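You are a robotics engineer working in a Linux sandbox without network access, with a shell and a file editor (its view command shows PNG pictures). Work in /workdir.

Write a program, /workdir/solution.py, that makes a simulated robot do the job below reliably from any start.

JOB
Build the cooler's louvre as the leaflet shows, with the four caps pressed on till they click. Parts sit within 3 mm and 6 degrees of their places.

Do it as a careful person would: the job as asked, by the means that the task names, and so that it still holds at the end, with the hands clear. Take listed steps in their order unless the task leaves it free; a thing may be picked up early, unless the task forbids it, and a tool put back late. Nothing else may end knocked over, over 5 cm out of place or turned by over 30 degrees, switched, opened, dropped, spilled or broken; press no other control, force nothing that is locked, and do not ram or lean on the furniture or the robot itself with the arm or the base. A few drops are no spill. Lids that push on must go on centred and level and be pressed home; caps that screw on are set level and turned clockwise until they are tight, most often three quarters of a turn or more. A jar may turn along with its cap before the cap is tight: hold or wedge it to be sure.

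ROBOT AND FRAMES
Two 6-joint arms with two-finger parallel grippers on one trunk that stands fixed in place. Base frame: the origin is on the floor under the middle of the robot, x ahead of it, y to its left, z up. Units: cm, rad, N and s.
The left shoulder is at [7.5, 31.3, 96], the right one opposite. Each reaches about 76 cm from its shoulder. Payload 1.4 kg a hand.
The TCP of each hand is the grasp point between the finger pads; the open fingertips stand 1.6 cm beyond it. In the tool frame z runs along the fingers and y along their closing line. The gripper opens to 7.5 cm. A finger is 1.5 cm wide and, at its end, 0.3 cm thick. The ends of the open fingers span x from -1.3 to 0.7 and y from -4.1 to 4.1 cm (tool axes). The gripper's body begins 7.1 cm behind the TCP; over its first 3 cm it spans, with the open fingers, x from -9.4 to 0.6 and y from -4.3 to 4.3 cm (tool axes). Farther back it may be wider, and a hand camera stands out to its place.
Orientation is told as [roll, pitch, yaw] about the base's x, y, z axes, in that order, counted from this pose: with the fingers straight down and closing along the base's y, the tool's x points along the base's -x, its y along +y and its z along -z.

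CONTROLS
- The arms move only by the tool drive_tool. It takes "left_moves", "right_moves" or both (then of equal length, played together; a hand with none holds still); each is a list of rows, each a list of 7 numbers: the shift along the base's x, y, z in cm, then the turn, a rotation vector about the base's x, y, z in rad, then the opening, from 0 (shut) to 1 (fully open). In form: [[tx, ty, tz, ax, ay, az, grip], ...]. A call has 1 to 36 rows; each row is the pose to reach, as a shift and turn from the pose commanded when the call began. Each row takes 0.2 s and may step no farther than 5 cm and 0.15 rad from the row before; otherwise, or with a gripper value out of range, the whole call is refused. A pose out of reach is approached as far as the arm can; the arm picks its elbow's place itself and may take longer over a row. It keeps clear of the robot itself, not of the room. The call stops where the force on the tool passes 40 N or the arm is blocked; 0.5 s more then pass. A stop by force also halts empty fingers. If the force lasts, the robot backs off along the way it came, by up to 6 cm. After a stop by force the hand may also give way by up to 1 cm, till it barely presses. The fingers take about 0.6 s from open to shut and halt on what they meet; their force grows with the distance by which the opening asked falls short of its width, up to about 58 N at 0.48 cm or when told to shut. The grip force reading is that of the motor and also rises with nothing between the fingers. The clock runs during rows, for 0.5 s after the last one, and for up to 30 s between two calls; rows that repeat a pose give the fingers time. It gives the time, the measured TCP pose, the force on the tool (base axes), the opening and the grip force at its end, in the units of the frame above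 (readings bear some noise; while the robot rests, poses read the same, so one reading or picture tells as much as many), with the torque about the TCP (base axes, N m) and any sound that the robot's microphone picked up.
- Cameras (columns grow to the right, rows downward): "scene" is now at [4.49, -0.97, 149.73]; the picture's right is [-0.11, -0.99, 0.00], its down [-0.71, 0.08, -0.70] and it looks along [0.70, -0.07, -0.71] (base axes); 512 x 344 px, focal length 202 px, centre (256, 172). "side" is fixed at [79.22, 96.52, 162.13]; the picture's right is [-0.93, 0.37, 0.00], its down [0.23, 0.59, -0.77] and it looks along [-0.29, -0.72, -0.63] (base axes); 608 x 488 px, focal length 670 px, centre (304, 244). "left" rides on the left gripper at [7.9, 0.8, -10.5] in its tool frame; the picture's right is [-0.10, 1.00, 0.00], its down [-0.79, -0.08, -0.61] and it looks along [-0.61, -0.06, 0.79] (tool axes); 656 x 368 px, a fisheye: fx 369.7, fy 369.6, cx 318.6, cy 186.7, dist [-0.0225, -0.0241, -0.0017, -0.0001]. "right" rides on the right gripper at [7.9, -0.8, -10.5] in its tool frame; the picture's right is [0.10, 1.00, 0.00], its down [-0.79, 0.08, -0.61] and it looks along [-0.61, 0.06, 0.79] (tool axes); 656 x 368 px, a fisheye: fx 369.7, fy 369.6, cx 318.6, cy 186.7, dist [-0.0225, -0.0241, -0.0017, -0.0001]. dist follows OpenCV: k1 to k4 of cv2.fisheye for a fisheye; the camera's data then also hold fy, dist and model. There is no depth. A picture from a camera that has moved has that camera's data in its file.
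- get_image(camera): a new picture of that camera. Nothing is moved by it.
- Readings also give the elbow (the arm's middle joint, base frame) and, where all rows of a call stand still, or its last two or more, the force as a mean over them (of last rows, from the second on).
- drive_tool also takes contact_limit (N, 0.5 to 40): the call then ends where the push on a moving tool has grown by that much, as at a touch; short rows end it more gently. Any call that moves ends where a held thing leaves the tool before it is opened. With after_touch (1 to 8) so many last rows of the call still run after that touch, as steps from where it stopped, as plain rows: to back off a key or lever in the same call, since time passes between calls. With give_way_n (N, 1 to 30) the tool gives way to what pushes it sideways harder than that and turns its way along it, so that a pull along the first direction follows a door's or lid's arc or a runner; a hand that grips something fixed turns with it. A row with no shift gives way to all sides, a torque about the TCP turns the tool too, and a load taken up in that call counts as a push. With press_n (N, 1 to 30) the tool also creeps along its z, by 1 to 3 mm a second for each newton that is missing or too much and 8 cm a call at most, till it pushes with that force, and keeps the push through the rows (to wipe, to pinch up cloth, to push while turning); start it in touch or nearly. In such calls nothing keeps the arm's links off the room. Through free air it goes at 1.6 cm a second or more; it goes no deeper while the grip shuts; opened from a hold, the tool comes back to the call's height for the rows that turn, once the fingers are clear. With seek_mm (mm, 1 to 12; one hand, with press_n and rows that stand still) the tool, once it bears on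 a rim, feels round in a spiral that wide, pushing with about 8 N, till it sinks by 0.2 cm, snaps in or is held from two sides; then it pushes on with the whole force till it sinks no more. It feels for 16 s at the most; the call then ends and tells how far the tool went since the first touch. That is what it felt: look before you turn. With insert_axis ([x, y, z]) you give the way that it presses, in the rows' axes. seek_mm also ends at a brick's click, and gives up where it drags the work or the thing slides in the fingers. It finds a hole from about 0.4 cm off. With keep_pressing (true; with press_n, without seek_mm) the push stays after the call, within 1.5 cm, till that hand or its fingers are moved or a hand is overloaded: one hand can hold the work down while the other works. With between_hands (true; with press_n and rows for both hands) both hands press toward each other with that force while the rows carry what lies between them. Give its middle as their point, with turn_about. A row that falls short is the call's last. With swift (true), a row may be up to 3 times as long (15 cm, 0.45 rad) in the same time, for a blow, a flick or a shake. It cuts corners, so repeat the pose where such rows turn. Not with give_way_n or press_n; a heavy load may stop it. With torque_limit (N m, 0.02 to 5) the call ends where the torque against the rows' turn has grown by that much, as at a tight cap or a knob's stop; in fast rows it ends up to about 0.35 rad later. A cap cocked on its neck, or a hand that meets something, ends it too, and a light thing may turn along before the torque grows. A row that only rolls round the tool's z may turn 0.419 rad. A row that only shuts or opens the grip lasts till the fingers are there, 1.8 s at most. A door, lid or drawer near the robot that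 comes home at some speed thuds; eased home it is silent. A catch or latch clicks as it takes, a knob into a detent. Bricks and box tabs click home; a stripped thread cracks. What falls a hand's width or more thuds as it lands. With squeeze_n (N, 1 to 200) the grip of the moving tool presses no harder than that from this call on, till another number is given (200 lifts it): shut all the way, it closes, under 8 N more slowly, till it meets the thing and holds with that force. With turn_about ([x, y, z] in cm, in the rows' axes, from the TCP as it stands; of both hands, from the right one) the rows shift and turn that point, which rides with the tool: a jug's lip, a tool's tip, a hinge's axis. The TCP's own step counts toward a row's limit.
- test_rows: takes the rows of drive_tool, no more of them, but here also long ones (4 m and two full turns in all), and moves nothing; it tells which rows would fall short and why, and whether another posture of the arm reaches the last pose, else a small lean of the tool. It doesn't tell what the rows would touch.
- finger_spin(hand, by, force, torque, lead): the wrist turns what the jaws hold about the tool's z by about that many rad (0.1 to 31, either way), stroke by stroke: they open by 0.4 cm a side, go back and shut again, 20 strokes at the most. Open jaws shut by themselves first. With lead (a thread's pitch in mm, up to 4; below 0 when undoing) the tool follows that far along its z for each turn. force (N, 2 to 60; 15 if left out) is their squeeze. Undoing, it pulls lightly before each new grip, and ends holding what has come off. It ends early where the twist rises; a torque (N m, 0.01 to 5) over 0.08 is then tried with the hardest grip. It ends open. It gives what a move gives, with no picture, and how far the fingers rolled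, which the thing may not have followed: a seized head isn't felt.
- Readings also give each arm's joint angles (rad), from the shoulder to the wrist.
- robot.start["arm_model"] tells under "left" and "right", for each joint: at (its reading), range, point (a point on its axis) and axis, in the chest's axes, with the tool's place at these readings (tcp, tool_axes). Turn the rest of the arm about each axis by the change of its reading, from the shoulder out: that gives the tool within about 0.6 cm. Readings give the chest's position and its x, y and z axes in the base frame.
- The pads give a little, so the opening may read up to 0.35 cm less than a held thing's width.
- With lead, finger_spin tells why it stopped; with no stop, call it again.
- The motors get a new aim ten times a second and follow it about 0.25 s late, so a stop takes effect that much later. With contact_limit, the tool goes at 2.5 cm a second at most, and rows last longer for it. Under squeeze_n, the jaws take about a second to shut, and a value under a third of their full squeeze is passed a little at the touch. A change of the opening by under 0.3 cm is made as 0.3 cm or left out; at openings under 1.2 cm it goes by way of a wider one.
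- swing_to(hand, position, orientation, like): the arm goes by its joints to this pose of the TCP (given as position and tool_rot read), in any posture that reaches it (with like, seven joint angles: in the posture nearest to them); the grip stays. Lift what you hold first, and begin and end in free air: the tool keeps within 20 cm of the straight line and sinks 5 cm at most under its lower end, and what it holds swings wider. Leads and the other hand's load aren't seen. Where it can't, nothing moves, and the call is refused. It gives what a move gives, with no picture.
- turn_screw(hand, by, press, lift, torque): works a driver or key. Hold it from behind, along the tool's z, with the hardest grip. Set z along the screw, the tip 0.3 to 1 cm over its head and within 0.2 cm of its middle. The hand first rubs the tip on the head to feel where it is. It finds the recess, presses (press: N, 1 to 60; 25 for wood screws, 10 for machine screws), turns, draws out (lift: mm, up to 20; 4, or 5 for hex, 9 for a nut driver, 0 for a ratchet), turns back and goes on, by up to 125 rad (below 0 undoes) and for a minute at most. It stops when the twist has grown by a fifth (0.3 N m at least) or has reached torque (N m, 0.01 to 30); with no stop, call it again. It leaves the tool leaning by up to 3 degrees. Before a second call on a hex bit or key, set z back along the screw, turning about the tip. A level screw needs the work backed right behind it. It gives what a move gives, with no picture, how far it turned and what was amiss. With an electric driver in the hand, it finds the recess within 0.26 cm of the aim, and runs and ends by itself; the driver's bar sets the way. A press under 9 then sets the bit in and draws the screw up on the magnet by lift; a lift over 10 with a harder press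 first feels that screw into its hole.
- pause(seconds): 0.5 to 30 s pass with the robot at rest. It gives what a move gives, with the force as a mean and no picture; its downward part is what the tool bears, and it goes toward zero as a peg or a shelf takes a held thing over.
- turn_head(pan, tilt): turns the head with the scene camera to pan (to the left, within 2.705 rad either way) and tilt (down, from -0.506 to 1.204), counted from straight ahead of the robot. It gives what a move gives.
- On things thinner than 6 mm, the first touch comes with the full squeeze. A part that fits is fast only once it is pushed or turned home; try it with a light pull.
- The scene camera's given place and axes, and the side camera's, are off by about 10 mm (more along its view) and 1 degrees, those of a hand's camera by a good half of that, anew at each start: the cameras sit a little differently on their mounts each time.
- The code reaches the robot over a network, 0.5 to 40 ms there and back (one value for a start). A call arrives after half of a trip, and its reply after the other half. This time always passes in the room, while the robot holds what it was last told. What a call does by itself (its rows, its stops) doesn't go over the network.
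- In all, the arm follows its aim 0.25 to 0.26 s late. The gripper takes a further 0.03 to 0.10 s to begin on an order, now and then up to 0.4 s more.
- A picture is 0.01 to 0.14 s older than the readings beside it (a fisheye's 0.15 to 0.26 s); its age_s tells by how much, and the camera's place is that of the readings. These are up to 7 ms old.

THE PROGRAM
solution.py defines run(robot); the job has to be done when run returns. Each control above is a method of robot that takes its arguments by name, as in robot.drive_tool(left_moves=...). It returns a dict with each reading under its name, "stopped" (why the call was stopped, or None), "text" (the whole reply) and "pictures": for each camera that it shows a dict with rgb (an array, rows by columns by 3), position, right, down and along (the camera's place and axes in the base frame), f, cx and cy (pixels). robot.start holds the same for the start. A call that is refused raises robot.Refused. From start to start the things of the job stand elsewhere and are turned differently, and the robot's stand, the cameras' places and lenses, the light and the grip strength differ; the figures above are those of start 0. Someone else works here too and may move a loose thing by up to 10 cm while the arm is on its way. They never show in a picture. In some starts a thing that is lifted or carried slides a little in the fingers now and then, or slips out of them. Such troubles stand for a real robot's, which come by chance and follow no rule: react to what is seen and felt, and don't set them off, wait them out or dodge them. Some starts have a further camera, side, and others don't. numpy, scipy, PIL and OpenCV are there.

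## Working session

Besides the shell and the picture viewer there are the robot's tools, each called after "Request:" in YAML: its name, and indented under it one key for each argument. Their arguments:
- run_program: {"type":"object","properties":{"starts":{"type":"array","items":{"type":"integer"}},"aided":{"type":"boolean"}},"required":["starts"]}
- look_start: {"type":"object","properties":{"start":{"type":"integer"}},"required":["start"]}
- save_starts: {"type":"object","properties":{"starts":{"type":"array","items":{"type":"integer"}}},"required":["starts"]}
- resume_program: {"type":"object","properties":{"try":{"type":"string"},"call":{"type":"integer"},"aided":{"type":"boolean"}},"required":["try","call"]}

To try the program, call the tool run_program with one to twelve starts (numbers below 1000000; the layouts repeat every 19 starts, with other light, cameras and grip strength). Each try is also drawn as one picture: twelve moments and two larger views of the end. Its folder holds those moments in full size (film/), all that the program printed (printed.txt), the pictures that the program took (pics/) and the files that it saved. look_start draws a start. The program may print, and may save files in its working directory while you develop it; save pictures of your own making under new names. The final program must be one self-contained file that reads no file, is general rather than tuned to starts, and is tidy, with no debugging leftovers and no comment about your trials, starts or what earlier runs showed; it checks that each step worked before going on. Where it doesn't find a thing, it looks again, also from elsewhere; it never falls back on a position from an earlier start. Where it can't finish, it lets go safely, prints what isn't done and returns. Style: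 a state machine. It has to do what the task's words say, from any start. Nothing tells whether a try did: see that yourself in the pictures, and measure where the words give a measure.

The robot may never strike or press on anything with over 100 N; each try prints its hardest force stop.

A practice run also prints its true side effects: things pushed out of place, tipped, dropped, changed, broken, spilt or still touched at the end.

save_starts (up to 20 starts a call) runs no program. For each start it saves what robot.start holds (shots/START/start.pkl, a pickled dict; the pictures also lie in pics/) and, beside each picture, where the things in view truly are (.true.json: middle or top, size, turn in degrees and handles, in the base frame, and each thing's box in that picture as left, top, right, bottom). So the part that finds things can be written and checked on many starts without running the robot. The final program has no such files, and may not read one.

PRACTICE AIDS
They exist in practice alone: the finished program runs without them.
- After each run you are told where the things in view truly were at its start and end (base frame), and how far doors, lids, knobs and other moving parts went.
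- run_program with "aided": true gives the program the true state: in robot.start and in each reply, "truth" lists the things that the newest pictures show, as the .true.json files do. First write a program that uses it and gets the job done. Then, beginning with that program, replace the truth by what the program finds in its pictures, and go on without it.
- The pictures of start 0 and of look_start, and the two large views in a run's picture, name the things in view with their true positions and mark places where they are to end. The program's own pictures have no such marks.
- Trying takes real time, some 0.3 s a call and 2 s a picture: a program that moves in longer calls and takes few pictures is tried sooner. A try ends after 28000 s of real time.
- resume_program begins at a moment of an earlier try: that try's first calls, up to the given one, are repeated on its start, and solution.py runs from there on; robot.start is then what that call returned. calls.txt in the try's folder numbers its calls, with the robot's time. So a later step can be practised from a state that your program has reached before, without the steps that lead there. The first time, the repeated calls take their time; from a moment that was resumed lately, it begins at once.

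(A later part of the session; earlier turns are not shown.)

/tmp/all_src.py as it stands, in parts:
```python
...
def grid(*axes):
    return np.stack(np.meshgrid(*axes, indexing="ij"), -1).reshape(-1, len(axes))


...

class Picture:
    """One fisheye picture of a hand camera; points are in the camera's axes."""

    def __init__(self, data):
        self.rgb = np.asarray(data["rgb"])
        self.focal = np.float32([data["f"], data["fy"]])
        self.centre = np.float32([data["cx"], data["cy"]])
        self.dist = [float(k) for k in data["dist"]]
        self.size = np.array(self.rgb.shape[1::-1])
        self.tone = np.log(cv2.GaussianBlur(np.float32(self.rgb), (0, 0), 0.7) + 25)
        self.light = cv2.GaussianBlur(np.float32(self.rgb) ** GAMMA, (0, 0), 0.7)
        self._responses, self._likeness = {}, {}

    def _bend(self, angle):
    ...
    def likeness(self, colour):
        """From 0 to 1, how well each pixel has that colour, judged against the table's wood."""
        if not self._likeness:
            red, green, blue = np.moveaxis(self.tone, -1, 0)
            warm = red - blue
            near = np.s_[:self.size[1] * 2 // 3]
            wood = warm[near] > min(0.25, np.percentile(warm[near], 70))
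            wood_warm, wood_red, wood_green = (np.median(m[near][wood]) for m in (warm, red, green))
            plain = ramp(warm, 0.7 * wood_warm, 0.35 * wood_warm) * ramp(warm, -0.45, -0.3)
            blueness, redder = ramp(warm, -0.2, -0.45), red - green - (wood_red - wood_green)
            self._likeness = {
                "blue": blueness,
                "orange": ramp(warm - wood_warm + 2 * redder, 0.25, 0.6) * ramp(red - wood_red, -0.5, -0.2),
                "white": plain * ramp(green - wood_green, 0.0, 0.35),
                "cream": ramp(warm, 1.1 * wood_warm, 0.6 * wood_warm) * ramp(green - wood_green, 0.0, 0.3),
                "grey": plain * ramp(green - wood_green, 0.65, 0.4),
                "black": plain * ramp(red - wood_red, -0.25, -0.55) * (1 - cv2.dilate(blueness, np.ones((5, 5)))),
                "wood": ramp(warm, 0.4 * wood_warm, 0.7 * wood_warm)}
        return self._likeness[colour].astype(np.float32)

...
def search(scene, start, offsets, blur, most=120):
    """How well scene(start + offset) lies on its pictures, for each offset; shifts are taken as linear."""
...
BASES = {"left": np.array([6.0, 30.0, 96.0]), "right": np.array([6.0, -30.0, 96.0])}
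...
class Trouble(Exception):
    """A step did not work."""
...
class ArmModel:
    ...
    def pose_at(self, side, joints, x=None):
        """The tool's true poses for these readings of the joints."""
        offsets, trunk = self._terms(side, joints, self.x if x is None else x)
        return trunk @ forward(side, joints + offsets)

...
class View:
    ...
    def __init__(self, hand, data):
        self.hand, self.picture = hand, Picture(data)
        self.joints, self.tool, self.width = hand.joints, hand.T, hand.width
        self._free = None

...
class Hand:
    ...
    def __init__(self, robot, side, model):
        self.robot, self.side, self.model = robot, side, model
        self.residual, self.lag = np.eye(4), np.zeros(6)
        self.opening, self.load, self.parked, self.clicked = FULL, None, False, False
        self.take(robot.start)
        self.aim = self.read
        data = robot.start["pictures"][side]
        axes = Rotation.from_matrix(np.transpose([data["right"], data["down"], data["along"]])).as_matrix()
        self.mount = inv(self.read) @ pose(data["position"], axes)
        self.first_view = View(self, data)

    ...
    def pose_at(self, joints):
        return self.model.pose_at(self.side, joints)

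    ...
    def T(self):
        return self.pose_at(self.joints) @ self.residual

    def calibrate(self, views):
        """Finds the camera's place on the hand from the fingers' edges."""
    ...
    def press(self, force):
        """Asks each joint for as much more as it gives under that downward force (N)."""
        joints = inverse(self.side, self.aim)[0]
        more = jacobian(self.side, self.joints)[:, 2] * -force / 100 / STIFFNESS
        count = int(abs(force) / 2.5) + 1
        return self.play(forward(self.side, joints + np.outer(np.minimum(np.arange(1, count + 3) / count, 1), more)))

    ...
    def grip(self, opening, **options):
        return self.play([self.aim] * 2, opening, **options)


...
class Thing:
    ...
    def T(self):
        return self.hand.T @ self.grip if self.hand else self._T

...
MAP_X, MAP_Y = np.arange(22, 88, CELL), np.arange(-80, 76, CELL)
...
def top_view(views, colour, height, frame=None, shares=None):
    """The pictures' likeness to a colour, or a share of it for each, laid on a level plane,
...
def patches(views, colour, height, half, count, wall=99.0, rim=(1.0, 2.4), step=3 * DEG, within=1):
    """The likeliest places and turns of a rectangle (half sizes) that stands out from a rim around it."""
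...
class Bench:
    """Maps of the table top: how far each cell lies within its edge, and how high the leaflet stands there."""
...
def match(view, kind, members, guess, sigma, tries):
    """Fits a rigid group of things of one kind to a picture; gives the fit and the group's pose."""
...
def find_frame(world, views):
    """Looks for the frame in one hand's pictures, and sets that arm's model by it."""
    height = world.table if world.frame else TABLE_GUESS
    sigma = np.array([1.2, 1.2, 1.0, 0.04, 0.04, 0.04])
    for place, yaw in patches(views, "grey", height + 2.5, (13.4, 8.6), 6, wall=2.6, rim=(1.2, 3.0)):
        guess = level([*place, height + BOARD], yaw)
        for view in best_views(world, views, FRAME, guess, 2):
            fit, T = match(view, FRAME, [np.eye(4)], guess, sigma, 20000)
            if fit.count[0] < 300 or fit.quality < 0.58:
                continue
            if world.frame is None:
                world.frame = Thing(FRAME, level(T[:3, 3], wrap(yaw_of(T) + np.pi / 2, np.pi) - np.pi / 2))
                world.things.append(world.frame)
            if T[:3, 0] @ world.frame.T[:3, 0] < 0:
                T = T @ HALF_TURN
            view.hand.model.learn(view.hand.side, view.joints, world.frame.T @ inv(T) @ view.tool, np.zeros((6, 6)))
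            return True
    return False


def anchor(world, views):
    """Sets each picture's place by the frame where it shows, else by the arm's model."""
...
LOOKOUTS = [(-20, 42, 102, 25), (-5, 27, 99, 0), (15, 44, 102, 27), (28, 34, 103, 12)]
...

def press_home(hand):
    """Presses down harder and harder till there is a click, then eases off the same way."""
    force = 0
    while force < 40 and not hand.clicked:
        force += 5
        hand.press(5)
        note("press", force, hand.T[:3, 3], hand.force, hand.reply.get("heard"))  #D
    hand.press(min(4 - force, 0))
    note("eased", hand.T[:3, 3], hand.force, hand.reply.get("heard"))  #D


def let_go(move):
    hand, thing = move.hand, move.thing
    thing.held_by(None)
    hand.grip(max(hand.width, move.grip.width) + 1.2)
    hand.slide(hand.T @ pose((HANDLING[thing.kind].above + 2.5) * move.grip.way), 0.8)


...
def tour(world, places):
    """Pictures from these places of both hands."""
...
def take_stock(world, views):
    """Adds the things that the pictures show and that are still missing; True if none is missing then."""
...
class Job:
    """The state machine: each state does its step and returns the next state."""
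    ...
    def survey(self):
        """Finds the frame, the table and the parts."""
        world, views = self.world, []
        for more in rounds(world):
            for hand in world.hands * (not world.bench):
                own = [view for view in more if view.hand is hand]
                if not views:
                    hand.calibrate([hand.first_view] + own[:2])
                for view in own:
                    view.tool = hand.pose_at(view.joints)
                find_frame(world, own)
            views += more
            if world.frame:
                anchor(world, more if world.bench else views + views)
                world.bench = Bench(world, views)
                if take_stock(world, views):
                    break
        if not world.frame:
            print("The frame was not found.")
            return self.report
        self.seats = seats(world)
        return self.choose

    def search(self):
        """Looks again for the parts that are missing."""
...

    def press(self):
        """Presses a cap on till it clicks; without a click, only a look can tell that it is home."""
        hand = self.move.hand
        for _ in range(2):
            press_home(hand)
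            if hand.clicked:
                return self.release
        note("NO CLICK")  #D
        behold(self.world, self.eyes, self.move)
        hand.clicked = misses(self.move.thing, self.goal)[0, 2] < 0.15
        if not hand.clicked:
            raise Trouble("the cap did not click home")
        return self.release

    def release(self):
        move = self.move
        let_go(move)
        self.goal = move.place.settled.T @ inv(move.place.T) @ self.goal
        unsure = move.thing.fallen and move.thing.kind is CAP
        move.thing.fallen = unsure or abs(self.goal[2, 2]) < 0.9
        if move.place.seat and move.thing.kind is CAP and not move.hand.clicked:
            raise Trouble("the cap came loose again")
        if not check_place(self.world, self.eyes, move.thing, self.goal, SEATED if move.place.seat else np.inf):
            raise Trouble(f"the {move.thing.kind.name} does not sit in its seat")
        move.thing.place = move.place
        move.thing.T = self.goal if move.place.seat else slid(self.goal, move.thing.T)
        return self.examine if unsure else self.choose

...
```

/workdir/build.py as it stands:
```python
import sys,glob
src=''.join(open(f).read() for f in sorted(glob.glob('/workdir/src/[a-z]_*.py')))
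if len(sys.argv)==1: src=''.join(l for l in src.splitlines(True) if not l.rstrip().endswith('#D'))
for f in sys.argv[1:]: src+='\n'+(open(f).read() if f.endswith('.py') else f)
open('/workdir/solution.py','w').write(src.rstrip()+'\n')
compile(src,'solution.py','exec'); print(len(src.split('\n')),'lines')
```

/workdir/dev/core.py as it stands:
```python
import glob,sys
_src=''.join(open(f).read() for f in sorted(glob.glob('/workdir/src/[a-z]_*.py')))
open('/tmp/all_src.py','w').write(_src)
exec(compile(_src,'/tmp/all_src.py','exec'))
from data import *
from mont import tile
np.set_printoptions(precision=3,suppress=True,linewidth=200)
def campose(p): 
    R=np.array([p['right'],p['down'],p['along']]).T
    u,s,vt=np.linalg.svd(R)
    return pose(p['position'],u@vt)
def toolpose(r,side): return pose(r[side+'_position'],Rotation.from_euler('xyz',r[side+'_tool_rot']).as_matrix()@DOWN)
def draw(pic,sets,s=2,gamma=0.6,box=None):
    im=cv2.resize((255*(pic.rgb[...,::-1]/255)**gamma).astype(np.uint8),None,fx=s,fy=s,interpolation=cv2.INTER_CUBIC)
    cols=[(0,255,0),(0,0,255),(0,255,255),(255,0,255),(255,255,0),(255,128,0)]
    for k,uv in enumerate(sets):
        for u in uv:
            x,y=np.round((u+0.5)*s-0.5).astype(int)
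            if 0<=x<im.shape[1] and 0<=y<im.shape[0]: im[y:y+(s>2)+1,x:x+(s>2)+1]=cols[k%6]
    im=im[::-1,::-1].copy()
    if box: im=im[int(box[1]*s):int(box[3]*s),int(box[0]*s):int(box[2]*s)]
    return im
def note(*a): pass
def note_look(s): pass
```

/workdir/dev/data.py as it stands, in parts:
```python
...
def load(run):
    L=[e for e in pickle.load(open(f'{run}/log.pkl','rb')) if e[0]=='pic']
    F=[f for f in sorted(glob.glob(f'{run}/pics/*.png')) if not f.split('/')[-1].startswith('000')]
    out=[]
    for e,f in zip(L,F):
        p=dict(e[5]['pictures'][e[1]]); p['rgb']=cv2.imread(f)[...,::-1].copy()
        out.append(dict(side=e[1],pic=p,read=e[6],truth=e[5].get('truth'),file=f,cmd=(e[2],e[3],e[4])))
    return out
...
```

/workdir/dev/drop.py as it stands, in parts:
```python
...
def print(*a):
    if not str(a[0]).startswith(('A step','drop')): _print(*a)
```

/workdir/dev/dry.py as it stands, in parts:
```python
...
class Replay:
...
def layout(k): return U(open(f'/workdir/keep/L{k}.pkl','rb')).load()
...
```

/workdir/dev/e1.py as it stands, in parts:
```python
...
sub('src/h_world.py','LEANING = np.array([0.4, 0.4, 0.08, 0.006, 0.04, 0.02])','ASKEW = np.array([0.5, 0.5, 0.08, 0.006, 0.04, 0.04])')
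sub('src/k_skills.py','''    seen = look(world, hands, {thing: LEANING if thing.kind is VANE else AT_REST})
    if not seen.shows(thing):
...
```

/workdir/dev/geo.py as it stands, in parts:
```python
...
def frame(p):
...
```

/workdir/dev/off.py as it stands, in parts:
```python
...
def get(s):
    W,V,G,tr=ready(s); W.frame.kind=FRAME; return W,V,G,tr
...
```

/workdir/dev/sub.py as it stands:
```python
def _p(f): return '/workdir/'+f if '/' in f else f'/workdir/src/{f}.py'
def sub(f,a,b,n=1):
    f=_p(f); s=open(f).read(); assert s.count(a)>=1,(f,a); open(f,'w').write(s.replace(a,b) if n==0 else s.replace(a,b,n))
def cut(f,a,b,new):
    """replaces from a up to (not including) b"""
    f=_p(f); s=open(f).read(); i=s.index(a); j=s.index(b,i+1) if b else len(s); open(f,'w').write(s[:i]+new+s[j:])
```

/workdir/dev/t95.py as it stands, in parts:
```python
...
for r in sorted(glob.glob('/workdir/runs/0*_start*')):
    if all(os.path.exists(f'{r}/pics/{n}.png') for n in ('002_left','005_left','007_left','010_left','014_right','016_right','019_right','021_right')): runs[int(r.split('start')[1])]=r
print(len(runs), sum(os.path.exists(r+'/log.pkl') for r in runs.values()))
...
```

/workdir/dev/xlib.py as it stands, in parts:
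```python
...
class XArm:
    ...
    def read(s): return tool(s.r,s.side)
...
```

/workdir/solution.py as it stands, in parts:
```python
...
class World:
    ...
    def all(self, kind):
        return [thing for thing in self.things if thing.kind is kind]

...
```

```bash
cd /workdir && cat > dev/t96.py <<'E'
import glob,re,collections
C=collections.Counter(); F=collections.defaultdict(lambda:[0,0])
for f in sorted(glob.glob('/workdir/runs/0*_start*/notes.txt')):
    t=open(f).read()
    if 'eased' not in t: continue
    for blk in t.split('STATE choose'):
        if 'STATE press' not in blk: continue
        mv=re.search(r'MOVE cap (\w+) \S+ lean (\S+) tilt (\S+) \[.*?\] (\[.*?\])',blk)
        ev=[]; last=0
        for l in blk.split('\n'):
            m=re.match(r'\[(\d+)\] press (\d+) .* (\S+)$',l)
            if m: last=int(m[2]); ev+=[f'{m[3]}{last}']*(m[3]!='None')
            m=re.match(r'\[(\d+)\] eased .* (\S+)$',l)
            if m: ev.append('e:'+m[2]); n=m[1]; F[last][0]+=1; F[last][1]+=m[2]=='pop'
            if 'NO CLICK' in l or 'TROUBLE' in l and ev: ev.append(l.split('] ')[1])
        C[len(ev)==2]+=1
        if len(ev)!=2: print(f.split('/')[3],n,mv and mv.groups(),*ev)
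print(C,sorted(F.items()))
E
python3 dev/t96.py; sed -n 480,522p runs/056_start216/notes.txt | cut -c1-200
```

```text
037_start192 656 ('left', '0', '20.00', '[51.58  6.04]') e:None e:None NO CLICK TROUBLE the cap is not where it was put
037_start192 1455 ('left', '0', '48.00', '[ 49.99 -18.3 ]') e:None e:None NO CLICK TROUBLE the cap did not click home
037_start192 1812 ('right', '0', '20.00', '[ 49.99 -18.3 ]') e:None e:None NO CLICK TROUBLE the cap did not click home
037_start194 1175 ('left', '0', '25.00', '[43.49 -9.22]') e:None e:None NO CLICK TROUBLE the cap did not click home
037_start194 2455 ('left', '0', '45.00', '[43.49 -9.22]') e:None e:None NO CLICK TROUBLE the cap did not click home
053_start208 600 ('right', '0', '30.00', '[ 62.88 -24.75]') snap25 e:pop snap20 e:pop NO CLICK TROUBLE the cap did not click home
056_start216 668 ('right', '0', '40.00', '[ 46.58 -14.67]') snap30 e:pop snap30 e:pop NO CLICK
Counter({True: 262, False: 7}) [(5, [15, 0]), (10, [4, 0]), (15, [80, 0]), (20, [113, 1]), (25, [51, 1]), (30, [3, 2]), (40, [10, 0])]
[634] MOVE cap right 1.21 lean 0 tilt 40.00 [ 64.99 -36.22] [ 46.58 -14.67] True
[634] STATE take
[636]   look r:F0.00/0 L0.00/0 t0.86/101 c0.94 x [-0.03  0.17 -0.13  0.11 -0.3  -0.01]
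[636] take right cap [ 0.08 -0.37 -3.01 -0.    0.02  0.  ]
[638] home 2 [0.05 0.01 0.01]
[639]   look r:F0.00/0 L0.00/0 t0.76/96 c0.98 x [-0.06  0.01 -0.06 -0.01 -0.01 -0.01]
[639] take right cap [ 0.04 -0.02 -0.08 -0.    0.    0.  ]
[640] down [-0.12 -0.03 -0.33 -0.    0.01  0.  ] [0.2 0.4 0.6]
[641] shut 1.47 26.80 [-0.08 -0.06  0.11  0.   -0.    0.  ]
[642] STATE carry
[646]   look r:F0.76/489 L0.70/2124 t0.60/62 l:F0.80/334 L0.87/1977 t0.96/36 c1.00 x [ 0.19  0.19 -0.01 -0.19 -0.21  0.04 -0.07  0.05  0.01]
[646] STATE set_in
[648] home 2 [0.02 0.02 0.03]
[650]   look r:F0.73/494 L0.68/1986 t0.61/60 l:F0.78/329 L0.88/1979 t0.99/31 c1.00 x [-0.04  0.03 -0.03 -0.02 -0.03  0.    0.03 -0.06  0.  ]
[650] line cap [ 0.03 -0.02  0.08 -0.01 -0.    0.  ] [ 0.7 -0.3 -0.1]
[651] lower 0.03 [ 0.08 -0.02  0.32 -0.01 -0.    0.  ] [-3.1 -0.5  2.1]
[652] lower 0.00 [ 0.08 -0.02  0.32 -0.01 -0.    0.  ] [-1.2 -0.2  2.3]
[654]   look r:F0.76/459 L0.63/1928 t0.60/60 l:F0.77/320 L0.86/1976 t0.97/31 c1.00 x [-0.02  0.05  0.    0.01 -0.02  0.01 -0.04  0.    0.02]
[654] IN [ 0.06  0.03  0.94 -0.01 -0.    0.  ] [-1.2 -0.2  2.3]
[654] STATE press
[655] press 5 [ 45.97 -14.58  80.74] [ 0.12 -0.02  4.79] None
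[656] press 10 [ 45.92 -14.64  80.61] [-1.61 -0.52 10.06] None
[657] press 15 [ 45.81 -14.65  80.45] [-1.88 -0.17 15.05] None
[658] press 20 [ 45.67 -14.71  80.14] [-0.85 -0.43 16.67] None
[659] press 25 [ 45.4  -14.83  79.67] [-1.4   0.48 21.55] None
[660] press 30 [ 45.19 -14.91  79.11] [-1.08 -0.19 24.41] snap
[661] eased [ 45.92 -14.67  80.39] [2.05 0.4  1.29] pop
[662] press 5 [ 45.86 -14.73  80.26] [ 1.34 -0.02  5.5 ] None
[663] press 10 [ 45.76 -14.79  80.12] [ 0.29  0.25 11.74] None
[664] press 15 [ 45.62 -14.62  79.95] [-1.3  -0.43 17.82] None
[665] press 20 [ 45.36 -14.77  79.7 ] [-0.6  -0.45 19.2 ] None
[666] press 25 [ 45.17 -14.81  79.17] [-0.3  -0.46 23.45] None
[667] press 30 [ 45.09 -14.81  78.99] [-1.9  -0.79 29.9 ] snap
[668] eased [ 45.85 -14.68  80.28] [2.2  0.33 3.99] pop
[668] NO CLICK
[670]   look r:F0.73/425 L0.54/1797 t0.46/59 l:F0.79/318 L0.88/1956 t0.60/29 c1.00 x [-0.21 -0.07 -0.03 -0.03  0.02 -0.02  0.04 -0.02  0.26]
[670] STATE release
[674]   look r:F0.78/479 L0.75/2122 t0.62/102 l:F0.78/317 L0.85/1962 t0.74/85 c0.91 x [ 0.24  0.11  0.   -0.03  0.08 -0.02 -0.03 -0.01  0.23]
[674] LEFT cap [-0.03 -0.01  0.23 -0.    0.    0.  ]
[674] STATE choose
[674] MOVE cap right 1.48 lean 0 tilt 48.00 [ 67.82 -40.36] [ 61.53 -15.82] True
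[674] STATE take
[676]   look r:F0.00/0 L0.00/0 t0.81/98 c0.97 x [-0.04  0.11 -0.09  0.07 -0.19 -0.01]
```

```bash
cd /workdir && grep -n "" runs/053_start208/notes.txt | awk -F'[][]' '$2>=570 && $2<=680' | grep -v "  look\|home \|take " | cut -d: -f2- | cut -c1-150; cat > dev/t97.py <<'E'
import glob,re,numpy as np
np.set_printoptions(precision=2,suppress=True,linewidth=200)
rows=[]
def vs(l): return [np.array(x.split(),float) for x in re.findall(r'\[([-\d. ]+)\]',l)]
for f in sorted(glob.glob('/workdir/runs/0*_start*/notes.txt')):
    for blk in open(f).read().split('STATE choose'):
        if 'STATE press' not in blk or 'eased' not in blk: continue
        mv=re.search(r'MOVE cap (\w+) \S+ lean (\S+) tilt (\S+)',blk); P=[]
        for l in blk.split('\n'):
            if re.match(r'\[\d+\] press',l): P.append(l)
            if re.match(r'\[\d+\] eased',l):
                if P[-1].endswith('snap'): a,b,c=vs(P[0]),vs(P[-1]),vs(l); rows.append([float(mv[3]),5*len(P),a[2][2],b[2][2],b[1][2]-a[1][2],c[1][2]-a[1][2],*c[2],l.endswith('pop')])
                P=[]
R=np.array(rows); print('tilt N f5 fsnap dzsnap dzeased feased(3) pop'); print(np.percentile(R[R[:,-1]==0],[0,5,50,95,100],axis=0)); print(R[R[:,-1]==1]); r=R[R[:,-1]==0]; print(r[np.argsort(r[:,4])[:8]]); print(r[np.argsort(r[:,8])[:5]])
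E
python3 dev/t97.py
```

```text
[574] down [ 0.19 -0.03  0.28  0.01 -0.   -0.  ] [-1.9  0.1 -0.2]
[575] shut 1.48 30.30 [ 0.04  0.03  0.3   0.   -0.   -0.  ]
[576] STATE carry
[580] STATE set_in
[586] line cap [-0.02  0.02 -0.05 -0.    0.01 -0.  ] [1.7 0.3 0.4]
[587] lower 0.00 [ 0.04  0.06  0.19 -0.01  0.01  0.  ] [ 1.4 -0.1  1.2]
[589] IN [ 0.05  0.02  0.94 -0.01  0.    0.  ] [ 1.4 -0.1  1.2]
[589] STATE press
[590] press 5 [ 62.31 -24.92  82.  ] [ 1.3  -0.11  5.43] None
[591] press 10 [ 62.24 -24.77  81.8 ] [-0.03 -0.33  9.03] None
[592] press 15 [ 62.21 -24.9   81.55] [-0.61 -0.38 13.98] None
[593] press 20 [ 62.05 -24.78  81.3 ] [-1.54 -0.04 18.48] None
[594] press 25 [ 61.86 -24.87  80.92] [-1.06  0.16 22.72] snap
[595] eased [ 62.3  -24.93  82.  ] [-1.05 -0.17  3.42] pop
[596] press 5 [ 62.25 -24.92  81.82] [ 0.25 -0.46  8.12] None
[597] press 10 [ 62.17 -24.89  81.6 ] [-0.07  0.03 12.45] None
[598] press 15 [ 62.03 -24.82  81.31] [-0.26  0.04 19.36] None
[599] press 20 [ 61.85 -24.86  80.96] [-0.78 -0.52 22.31] snap
[600] eased [ 62.17 -24.79  81.83] [-0.94 -0.21  4.53] pop
[600] NO CLICK
[602] TROUBLE the cap did not click home
[602] STATE back_off
[603] STATE carry
[608] STATE set_in
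[611] line cap [ 0.12 -0.07  0.02  0.   -0.    0.01] [-1.7 -1.2 -0.1]
[612] lower 0.68 [-0.17 -0.02  0.69  0.    0.    0.01] [-0.7 -0.8  1. ]
[613] lower 0.00 [ 0.05 -0.03  0.05 -0.    0.    0.01] [-0.1  0.  -0.2]
[615] IN [ 0.    0.   -0.08 -0.   -0.01  0.01] [-0.1  0.  -0.2]
[615] STATE release
[619] LEFT cap [-0.12  0.   -0.23 -0.01  0.   -0.  ]
[619] STATE examine
[621] examine [-0.09  0.32  0.94] [53.86 45.52] 32.62 270 30.71
[623] examine [-0.59 -0.39  0.7 ] [93.36 79.02] 56.78 36 53.62
[625] examine [ 0.23 -0.68  0.7 ] [145.42 125.03] 96.41 288 92.04
[627] examine [ 0.43 -0.21  0.88] [192.06 164.42] 119.77 288 115.27
[631] examine [-0.59  0.4   0.7 ] [234.84 200.87] 145.81 144 127.39
[631] STATE choose
[631] MOVE cap right 1.03 lean 0 tilt 35.00 [ 65.78 -38.26] [ 62.88 -24.75] True
[631] STATE take
[634] TROUBLE the cap does not show under the hand
[634] STATE back_off
[636] STATE choose
[636] MOVE cap right 1.19 lean 0 tilt 40.00 [ 65.78 -38.26] [ 62.88 -24.75] True
[636] STATE take
[642] TROUBLE the cap is not where it was
[642] STATE back_off
[644] STATE choose
[644] STATE search
[662]   try cap [57.2  61.2  74.46] 1.00 [58.06 60.75 74.3 ] 0.31 237 0.36
[662]   try cap [53.6  61.6  74.46] 1.00 [56.64 59.42 74.5 ] 0.32 238 0.35
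[662]   try cap [60.4  63.6  74.46] 1.00 [58.61 60.98 74.02] 0.34 232 0.37
[662]   try cap [72.8  12.   74.46] 1.00 [74.88 10.77 74.56] 0.51 249 0.51
[662]   try cap [62.8  66.   74.46] 1.00 [63.23 66.38 74.6 ] 0.20 229 0.22
[662]   try cap [72.8  -7.2  74.46] 1.00 [72.71 -7.13 74.24] 0.50 225 0.50
[662]   try cap [37.6  48.   74.46] 1.00 [37.37 47.87 74.28] 0.31 170 0.46
[662]   try cap [36.8  40.4  74.46] 1.00 [36.92 40.27 74.29] 0.31 169 0.45
[662]   try cap [ 65.6  -28.    74.46] 1.00 [ 67.82 -29.68  74.39] 0.94 244 1.23
[662]   try cap [71.2  -5.6  74.46] 1.00 [68.78 -4.14 74.34] 0.85 26 0.85
[662]   try cap [ 55.6  -28.8   74.46] 1.00 [ 54.95 -26.23  74.37] 0.74 92 0.75
[662]   try cap [ 64.   -29.6   74.46] 1.00 [ 67.72 -29.72  74.44] 0.94 244 1.23
[662]   try cap [ 59.6  -29.2   74.46] 1.00 [ 61.76 -26.84  74.54] 0.55 153 0.55
[662]   try cap [ 56.8  -28.    74.46] 1.00 [ 56.47 -26.17  74.46] 0.60 121 0.61
[662]   try cap [ 64.8  -28.8   74.46] 1.00 [ 67.77 -29.7   74.41] 0.94 244 1.23
[662]   try cap [ 60.8  -28.4   74.46] 1.00 [ 61.98 -24.7   74.53] 0.39 78 0.56
[662]   try cap [73.2   6.4  74.46] 1.00 [73.27  6.21 74.41] 0.36 237 0.36
[662]   try cap [54.8   7.2  74.46] 1.00 [51.86  5.6  73.9 ] 0.53 196 0.55
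[662]   try cap [67.2   2.8  74.46] 1.00 [66.19  1.53 74.44] 0.66 175 0.66
[662]   try cap [70.4   4.   74.46] 1.00 [66.44  1.33 74.19] 0.62 211 0.63
[662]   try cap [52.8   6.   74.46] 1.00 [51.38  5.98 74.34] 0.52 267 0.52
[662]   try cap [54.4   4.8  74.46] 1.00 [51.41  5.92 74.32] 0.55 225 0.55
[662] found [8, 2, 1, 4] [41.04 -0.13]q0.95/256 c0.97 [64.59 -0.41]q0.84/183 c0.95 [49.63  0.64]q0.89/240 c0.69 [ 67.77 -29.7 ]q0.94/244 c0.95
[662] STATE choose
[662] MOVE cap right 1.55 lean 0 tilt 40.00 [ 67.77 -29.7 ] [ 39.5 -24. ] False
[662] STATE take
[671] down [-0.04 -0.05  0.16  0.   -0.    0.  ] [ 0.1  0.8 -0.3]
[672] shut 1.48 28.60 [-0.13 -0.06  0.33  0.    0.   -0.  ]
[673] STATE carry
[677] STATE set_in
tilt N f5 fsnap dzsnap dzeased feased(3) pop
[[15.    5.    0.67  3.1  -1.77 -0.81 -3.09 -2.02 -2.98  0.  ]
 [20.    5.    3.09  6.55 -1.3  -0.27 -1.41 -0.97 -0.18  0.  ]
 [35.   20.    4.8  18.29 -0.53 -0.09 -0.1  -0.11  2.5   0.  ]
 [48.   25.    6.49 23.55  0.    0.02  1.96  0.6   4.49  0.  ]
 [51.   30.    8.32 25.1   0.    0.08  5.57  1.53  5.35  0.  ]]
[[30.   25.    5.43 22.72 -1.08  0.   -1.05 -0.17  3.42  1.  ]
 [30.   20.    8.12 22.31 -0.86  0.01 -0.94 -0.21  4.53  1.  ]
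 [40.   30.    4.79 24.41 -1.63 -0.35  2.05  0.4   1.29  1.  ]
 [40.   30.    5.5  29.9  -1.27  0.02  2.2   0.33  3.99  1.  ]]
[[40.   30.    3.51 19.19 -1.77 -0.75  5.57 -2.02 -2.98  0.  ]
 [48.   25.    6.51 23.23 -1.63 -0.69  1.29 -0.79  1.98  0.  ]
 [48.   25.    3.97 23.57 -1.48 -0.08  1.19 -0.08  0.25  0.  ]
 [51.   25.    3.92 22.74 -1.47 -0.26  2.35  0.03 -0.01  0.  ]
 [48.   25.    5.87 22.25 -1.45 -0.41  0.96 -0.64  1.22  0.  ]
 [40.   25.    5.07 22.45 -1.42 -0.32 -0.51 -0.29  0.68  0.  ]
 [48.   25.    5.45 24.63 -1.39 -0.14 -0.53 -0.14  3.7   0.  ]
 [40.   25.    5.09 22.42 -1.38 -0.17 -0.74  0.6   0.16  0.  ]]
[[40.   30.    3.51 19.19 -1.77 -0.75  5.57 -2.02 -2.98  0.  ]
 [20.   25.    4.09 20.93 -0.59 -0.09  0.67 -0.53 -2.31  0.  ]
 [45.   20.    4.89 18.01 -0.66 -0.06  2.86  1.11 -1.79  0.  ]
 [48.   25.    3.97 20.47 -1.1  -0.42  3.47  0.98 -1.72  0.  ]
 [25.   25.    2.74 21.37 -0.72 -0.42  1.31 -0.31 -1.71  0.  ]]
```

```bash
cd /workdir && python3 - <<'E'
import pickle
L=pickle.load(open('runs/056_start216/log.pkl','rb'))
print(L[667][2].get('heard'),L[668][2].get('heard'))
rows=[[round(x,4) for x in r[:6]]+[2.0/7.5] for r in L[668][1]['right_moves']]
open('solution.py','w').write(f'''
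def run(robot):
    print(robot.start.get("heard"), robot.start["right_position"], robot.start["right_wrist_force"])
    for rows in ([[0,0,0,0,0,0,2.0/7.5]]*2, {rows}, [[0,0,0,0,0,0,2.8/7.5]]*2, [[0,0,0.8*k,0,0,0,2.8/7.5] for k in range(1,9)]):
        r=robot.drive_tool(right_moves=rows); print(r.get("heard"), r["stopped"], r["right_position"], r["right_wrist_force"], r["right_width"])
''')
E
sed -n 665,669p runs/056_start216/calls.txt
```

```text
snap pop
665 1490.0 s drive_tool
666 1491.6 s drive_tool
667 1493.1 s drive_tool
668 1496.2 s drive_tool
669 1496.2 s get_image
```

Request:
resume_program:
  try: "056_start216"
  call: 667

```text
start 216: the program ran to its end; ended at 1500 s after 4 calls; force stops 0; side effects: none; picture: runs/057_start216/film.png
truly, at the start (base frame, cm): vane middle [56.7, 39.5, 77.3], turned -98.0 degrees; vane middle [56.3, 36.7, 77.3], turned -98.0 degrees; vane middle [56.0, 34.0, 77.3], turned -98.0 degrees; vane middle [55.6, 31.2, 77.3], turned -98.0 degrees; vane middle [55.2, 28.4, 77.3], turned -98.0 degrees; vane middle [54.8, 25.7, 77.3], turned -98.0 degrees; vane middle [54.4, 22.9, 77.3], turned -98.0 degrees; vane middle [54.0, 20.1, 77.3], turned -98.0 degrees; link bar middle [41.2, -32.6, 77.1], turned -97.0 degrees; keeper strip middle [49.8, -36.6, 76.7], turned -71.0 degrees; keeper strip middle [54.9, -34.8, 76.7], turned -71.0 degrees; press cap middle [68.9, -35.4, 75.8], turned -121.0 degrees; press cap middle [61.3, -51.8, 75.8], turned 52.0 degrees; press cap middle [78.4, -43.4, 75.8], turned -166.0 degrees; strip rest middle [52.3, -35.7, 75.6], turned -71.0 degrees; vane stand middle [55.4, 29.8, 75.7], turned -98.0 degrees
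truly, at the end (base frame, cm): vane middle [57.8, 7.1, 78.0], turned -92.0 degrees; vane middle [57.6, 4.3, 78.0], turned -92.0 degrees; vane middle [57.5, 1.5, 78.0], turned -92.0 degrees; vane middle [57.4, -1.3, 78.0], turned -92.0 degrees; vane middle [57.3, -4.1, 78.0], turned -92.0 degrees; vane middle [57.1, -9.7, 78.0], turned -92.0 degrees; vane middle [57.0, -12.5, 78.0], turned -92.0 degrees; vane middle [57.2, -6.9, 78.0], turned -92.0 degrees; link bar middle [57.4, -2.7, 79.4], turned -92.0 degrees; keeper strip middle [64.8, -3.0, 80.1], turned -92.0 degrees; keeper strip middle [49.8, -2.4, 80.1], turned 88.0 degrees; press cap middle [49.5, -14.7, 81.4], turned -105.0 degrees; press cap middle [65.3, 9.2, 81.4], turned -143.0 degrees; press cap middle [50.3, 9.7, 81.4], turned 112.0 degrees; press cap middle [71.9, -39.5, 75.8], turned -154.0 degrees; louvre frame middle [57.4, -2.7, 78.6], turned -92.0 degrees
snap [48.46, -14.71, 80.99] [-1.9, -1.1, 30.5]
None None [48.45, -14.58, 80.95] [-2.3, -1.3, 30.1] 1.98
None None [49.22, -14.46, 82.23] [0.7, 0.1, 5.0] 1.98
None None [49.22, -14.67, 82.23] [0.1, 0.5, 4.9] 2.8
None None [45.7, -16.0, 84.92] [0.7, 0.2, -0.3] 2.78
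```

```bash
cd /workdir/dev && grep -n "Picture(" ../src/*.py *.py | grep -v "^t[0-9]" | cut -c1-150 && cat > /tmp/e.py <<'E'
from sub import *
cut('k_skills','def press_home(hand)','def let_go','''def press_home(hand, slacken):
    """Presses down harder and harder till there is a click, then eases off the same way; False without a click.
    Fingers that slacken before they ease off can't lever the cap loose again."""
    force = 0
    while force < 40 and not hand.clicked:
        force += 5
        hand.press(5)
        note("press", force, hand.T[:3, 3], hand.force, hand.reply.get("heard"))  #D
    clicked = hand.clicked
    if clicked and slacken:
        hand.grip(hand.width + 0.5)
    hand.press(min(4 - force, 0))
    note("eased", hand.T[:3, 3], hand.force, hand.reply.get("heard"))  #D
    return clicked


''')
cut('l_job','    def press(self):','    def release(self):','''    def press(self):
        """Presses a cap on till it clicks; a second time if it did not, or was heard to come loose again."""
        hand = self.move.hand
        press_home(hand, slacken=False)
        if not (hand.clicked or press_home(hand, slacken=True)):
            raise Trouble("the cap did not click home")
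        return self.release

''')
sub('c_view','''    """One fisheye picture of a hand camera; points are in the camera's axes."""

    def __init__(self, data):
        self.rgb = np.asarray(data["rgb"])
''','''    """One fisheye picture of a hand camera, with that camera's colour cast; points are in the camera's axes."""

    def __init__(self, data, cast):
        self.rgb, self.cast = np.asarray(data["rgb"]), cast
''')
sub('c_view','''        self.tone = np.log(cv2.GaussianBlur(np.float32(self.rgb), (0, 0), 0.7) + 25)
''','''        self.tone = tone_of(self.rgb)
''')
sub('c_view','np.moveaxis(self.tone, -1, 0)','np.moveaxis(tone_of(self.rgb / self.cast), -1, 0)')
sub('c_view','''class Picture:''','''def tone_of(rgb):
    return np.log(cv2.GaussianBlur(np.float32(rgb), (0, 0), 0.7) + 25)


def colour_cast(pictures):
    """The gains by which a camera tints white, beyond what the room's light may do. White is what has the most blue."""
    pixels = np.vstack([cv2.GaussianBlur(np.float32(picture.rgb), (0, 0), 1.5).reshape(-1, 3) for picture in pictures])
    white = np.median(pixels[pixels[:, 2] >= np.percentile(pixels[:, 2], 96)], axis=0) + 1
    return white / white[1] / np.clip(white / white[1], 0.95, 1.05)


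class Picture:''')
sub('g_hand','Picture(data)','Picture(data, hand.cast)')
sub('g_hand','self.residual, self.lag = np.eye(4), np.zeros(6)','self.residual, self.lag, self.cast = np.eye(4), np.zeros(6), np.ones(3)')
sub('l_job','''                    hand.calibrate([hand.first_view] + own[:2])
                for view in own:
                    view.tool = hand.pose_at(view.joints)
''','''                    hand.calibrate([hand.first_view] + own[:2])
                    hand.cast = colour_cast([view.picture for view in own[2:]])
                for view in own:
                    view.tool, view.picture.cast = hand.pose_at(view.joints), hand.cast
''')
sub('i_find','''    """Looks for the frame in one hand's pictures, and sets that arm's model by it."""
''','''    """Looks in one hand's pictures for the frame, where both arms reach, and sets that arm's model by it."""
''')
sub('i_find','''    for place, yaw in patches(views, "grey", height + 2.5, (13.4, 8.6), 6, wall=2.6, rim=(1.2, 3.0)):
''','''    within = cdist(grid(MAP_X, MAP_Y), [base[:2] for base in BASES.values()]).max(1).reshape(len(MAP_X), -1) < 85
    for place, yaw in patches(views, "grey", height + 2.5, (13.4, 8.6), 6, wall=2.6, rim=(1.2, 3.0), within=within):
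''')
sub('i_find','''            if fit.count[0] < 300 or fit.quality < 0.58:
''','''            note("  frame", view.hand.side, place, T[:3, 3], T[2, 2], fit.count[0], fit.quality)  #D
            if fit.count[0] < 300 or fit.quality < 0.58:
''')
E
python3 - < /tmp/e.py; grep -n "^BASES" ../src/*.py; grep -n "Picture" data.py core.py; cat > t98.py <<'E'
from dry import *
import core
for k in range(19):
    W=layout(k); p=W.frame.T[:2,3]; print(k,p.round(1),round(max(np.linalg.norm(p-b[:2]) for b in BASES.values())),end=' | ')
E
python3 t98.py; cat > t99.py <<'E'
from dry import *
import core
def one(run):
    N=[]; core.note=lambda *a:N.append(a); t0=time.time()
    J=Job(Replay(run)); W=J.world; more=tour(W,LOOKOUTS); out=[]
    for hand in W.hands:
        own=[v for v in more if v.hand is hand]; hand.calibrate([hand.first_view]+own[:2]); hand.cast=colour_cast([v.picture for v in own[2:]])
        for v in own: v.tool,v.picture.cast=hand.pose_at(v.joints),hand.cast
        del N[:]; ok=find_frame(W,own); out.append(f"{hand.side[0]} {hand.cast.round(2)} {ok} "+' '.join(f"{a[-1]:.2f}/{a[-2]}/{np.linalg.norm(a[2]-a[3][:2]):.1f}/{np.degrees(np.arccos(min(1,a[4]))):.0f}" for a in N if a[0]=='  frame'))
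    if W.frame and len(sys.argv)>2 and sys.argv[1]=='full':
        anchor(W,more+more); W.bench=Bench(W,more); del N[:]; take_stock(W,more); out.append(str([a[1] for a in N if a[0]=='found'])+f" leaf {(W.bench.leaflet<0).sum()} top {(W.bench.inside>0).sum()}")
    print(run,*out,W.frame and W.frame.T[:3,3].round(1),round(time.time()-t0),flush=True)
    return W,more
if __name__=='__main__':
    for run in sys.argv[2:]: W,V=one(run)
    if sys.argv[1]=='full':
        ims=[np.prod(top_view(V,c,W.table),0) for c in ('wood','white','cream','grey','black','orange','blue')]+[W.bench.inside>0.8,W.bench.leaflet<0]
        cv2.imwrite('/tmp/m.png',np.vstack([np.hstack([np.uint8(255*np.clip(i,0,1))[::-1,::-1] for i in ims[k:k+3]]) for k in (0,3,6)]))
E
echo; python3 t99.py full 053_start1079 056_start210 056_start1027
```

```text
../src/g_hand.py:88:        self.hand, self.picture = hand, Picture(data)
fingerfit.py:11:        sets.append((s,side,nom,[(Picture(st['pictures'][side]),st[side+'_width']),(Picture(dd[0]['pic']),dd[0]['read'][side+'_width']
../src/e_kin.py:3:BASES = {"left": np.array([6.0, 30.0, 96.0]), "right": np.array([6.0, -30.0, 96.0])}
0 [57.8 -2.1] 61 | 1 [53.2 11.8] 63 | 2 [58.3 -6.6] 64 | 3 [ 54.5 -16.6] 67 | 4 [52.4  1.9] 56 | 5 [45.2 -5.5] 53 | 6 [57.2 -3.3] 61 | 7 [55. -3.] 59 | 8 [51.7  6.4] 58 | 9 [54.7  7.5] 61 | 10 [56.1 -7.5] 63 | 11 [54.6  1.7] 58 | 12 [56.5  0.1] 59 | 13 [54.7  5.4] 60 | 14 [52.6  2.7] 57 | 15 [55.7 -1.9] 59 | 16 [56.3 -4. ] 61 | 17 [58.  -0.1] 60 | 18 [ 56.3 -12.1] 66 | 
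053_start1079 l [1.12 1.   0.9 ] True 0.82/700/2.6/1 r [1. 1. 1.] True 0.75/700/0.5/2 [[8, 2, 1, 4]] leaf 5189 top 53534 [55.7 -1.9 75.9] 39
056_start210 l [1. 1. 1.] True 0.81/700/3.8/2 r [1. 1. 1.] True 0.83/700/1.5/2 [[8, 2, 1, 4]] leaf 5253 top 49566 [53.1 11.8 75.3] 47
056_start1027 l [1.3  1.   0.86] True 0.84/700/3.8/2 r [1. 1. 1.] True 0.81/700/1.5/2 [[8, 2, 1, 4]] leaf 5186 top 48999 [53.2 11.8 75.3] 42
```

View /tmp/m.png

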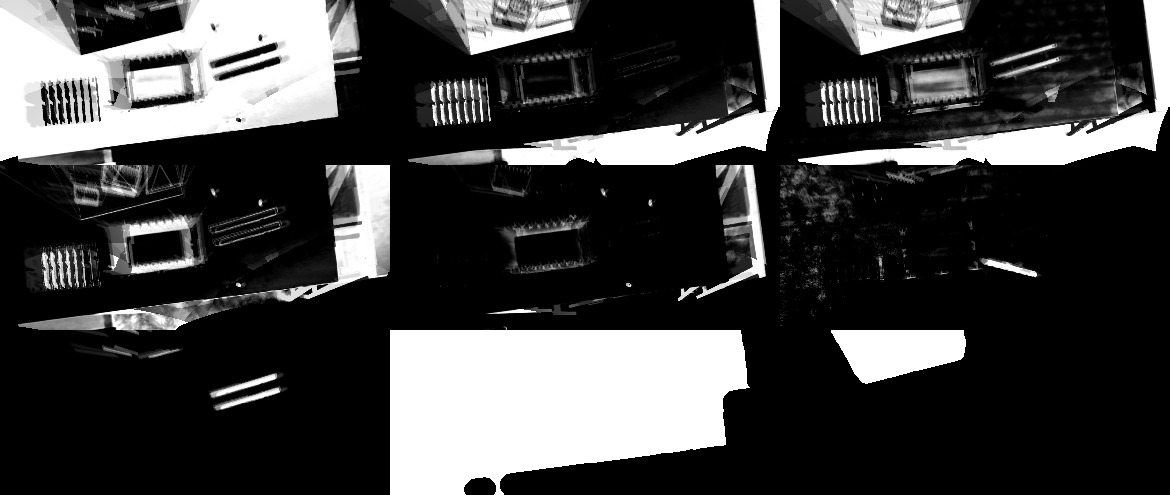

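```bash
cd /workdir && python3 build.py && cd dev && cat > t100.py <<'E'
from t99 import *
import dry
gains=[(1.35,1,.7),(.72,1,1.35),(.85,1.15,.85),(1.2,.9,1.2),(1.05,1.05,.7),(.7,1.05,1.05)]
real=dry.calls
for run,g in eval(sys.argv[1]):
    def tinted(path):
        L=real(path)
        for n,kw,r in L[:20]:
            for p in r.get('pictures',{}).values():
                if 'rgb' in p: p['rgb']=np.uint8(np.clip(p['rgb']*np.array(gains[g]),0,255))
        return L
    dry.calls=tinted; print(gains[g],end=' '); one(run)
E
grep -n "def calls" -A22 data.py; (python3 t100.py "[('056_start216',k) for k in range(6)]+[('053_start1050',k) for k in range(3)]" > /tmp/a.txt 2>&1 &); python3 t100.py "[('056_start1013',k) for k in range(6)]+[('053_start1050',k) for k in range(3,6)]"; sleep 20; cat /tmp/a.txt
```

```text
2652 lines
20:def calls(run):
21-    """[(name, args, reply)], pictures filled in"""
22-    L=pickle.load(open(f'{run}/log.pkl','rb'))
23-    F=[f for f in sorted(glob.glob(f'{run}/pics/*.png'),key=lambda f:int(f.split('/')[-1].split('_')[0])) if not f.split('/')[-1].startswith('000')]
24-    k=0
25-    for name,kw,r in L:
26-        for c,p in r.get('pictures',{}).items():
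27-            f=f'{run}/pics/000_{c}.png' if name=='start' else F[k]
28-            k+=name!='start'
29-            p['rgb']=cv2.imread(f)[...,::-1].copy(); p['file']=f
30-    return L
(1.35, 1, 0.7) 056_start1013 l [1.18 1.   0.73] True 0.44/592/3.3/8 0.87/700/2.3/3 r [1.1  1.   0.76] True 0.80/700/1.6/2 [56.9 -3.1 74.6] 8
(0.72, 1, 1.35) 056_start1013 l [0.79 1.   1.19] True 0.87/700/2.5/3 r [0.76 1.   1.11] True 0.80/700/1.3/2 [56.9 -3.1 74.6] 7
(0.85, 1.15, 0.85) 056_start1013 l [0.82 1.   0.77] True 0.87/700/1.9/3 r [0.78 1.   0.81] True 0.80/700/1.3/2 [56.9 -3.1 74.6] 6
(1.2, 0.9, 1.2) 056_start1013 l [1.31 1.   1.26] True 0.45/599/3.8/7 0.87/700/1.9/3 r [1.23 1.   1.23] True 0.80/700/1.3/2 [56.9 -3.1 74.6] 8
(1.05, 1.05, 0.7) 056_start1013 l [1.  1.  0.7] True 0.43/604/3.3/8 0.87/700/2.3/3 r [1.   1.   0.73] True 0.80/700/1.3/2 [56.9 -3.1 74.6] 8
(0.7, 1.05, 1.05) 056_start1013 l [0.74 1.   1.  ] True 0.87/700/2.2/3 r [0.7 1.  1. ] True 0.81/700/1.3/2 [56.9 -3.1 74.6] 7
(1.2, 0.9, 1.2) 053_start1050 l [1.19 1.   1.32] True 0.80/700/1.3/2 r [1.23 1.   1.3 ] True 0.85/700/0.6/1 [45.1 -5.5 72.9] 8
(1.05, 1.05, 0.7) 053_start1050 l [0.99 1.   0.73] True 0.80/700/1.0/2 r [1.   1.   0.72] True 0.84/700/0.6/0 [45.1 -5.5 72.9] 7
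(0.7, 1.05, 1.05) 053_start1050 l [0.66 1.   1.  ] True 0.80/700/1.3/2 r [0.69 1.   1.  ] True 0.83/700/0.6/0 [45.1 -5.5 72.9] 7
(1.35, 1, 0.7) 056_start216 l [1.2  1.   0.67] True 0.87/700/1.8/3 r [1.41 1.   0.71] True 0.80/700/1.4/1 [55.  -3.1 73.6] 9
(0.72, 1, 1.35) 056_start216 l [0.76 1.   1.17] True 0.88/700/1.8/3 r [0.83 1.   1.24] True 0.80/700/1.4/1 [55.  -3.1 73.6] 7
(0.85, 1.15, 0.85) 056_start216 l [0.78 1.   0.71] True 0.87/700/1.8/3 r [0.86 1.   0.75] True 0.80/700/1.4/1 [55.  -3.1 73.6] 7
(1.2, 0.9, 1.2) 056_start216 l [1.27 1.   1.16] True 0.87/700/1.8/3 r [1.4  1.   1.23] True 0.80/700/1.4/1 [55.  -3.1 73.6] 8
(1.05, 1.05, 0.7) 056_start216 l [1.   1.   0.64] True 0.86/700/1.8/3 r [1.05 1.   0.68] True 0.79/700/1.4/1 [55.  -3.1 73.6] 8
(0.7, 1.05, 1.05) 056_start216 l [0.7  1.   0.96] True 0.87/700/1.8/3 r [0.78 1.   1.  ] True 0.80/700/1.4/1 [55.  -3.1 73.6] 8
(1.35, 1, 0.7) 053_start1050 l [1.2  1.   0.76] True 0.80/700/1.0/2 r [1.25 1.   0.76] True 0.84/700/0.5/1 [45.1 -5.5 72.9] 6
(0.72, 1, 1.35) 053_start1050 l [0.71 1.   1.33] True 0.80/700/1.3/2 r [0.74 1.   1.32] True 0.84/700/0.6/1 [45.1 -5.5 72.9] 7
(0.85, 1.15, 0.85) 053_start1050 l [0.73 1.   0.81] True 0.79/700/1.0/2 r [0.76 1.   0.8 ] True 0.84/700/0.6/1 [45.1 -5.5 72.9] 6
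```

```bash
cd /workdir && python3 build.py && cp solution.py keep/sol_final3.py && cp -r src keep/src_058 && awk 'length>130' solution.py | wc -l; grep -c "note(\|#D" solution.py; python3 -m pyflakes solution.py 2>&1 | head; cd dev && cat > t101.py <<'E'
from t99 import *
import glob
runs={}
for r in sorted(glob.glob('/workdir/runs/0*_start*')):
    if os.path.exists(r+'/log.pkl') and all(os.path.exists(f'{r}/pics/{n}.png') for n in ('002_left','010_left','014_right','021_right')): runs[int(r.split('start')[1])]=r.split('/')[-1]
for run in sorted(runs.values(),reverse=True):
    try: one(run)
    except Exception as e: print(run,'ERR',repr(e)[:80],flush=True)
E
nohup nice python3 t101.py full x > /tmp/reg.txt 2>&1 &
```

```text
2652 lines
0
0
python3.13: No module named pyflakes
```

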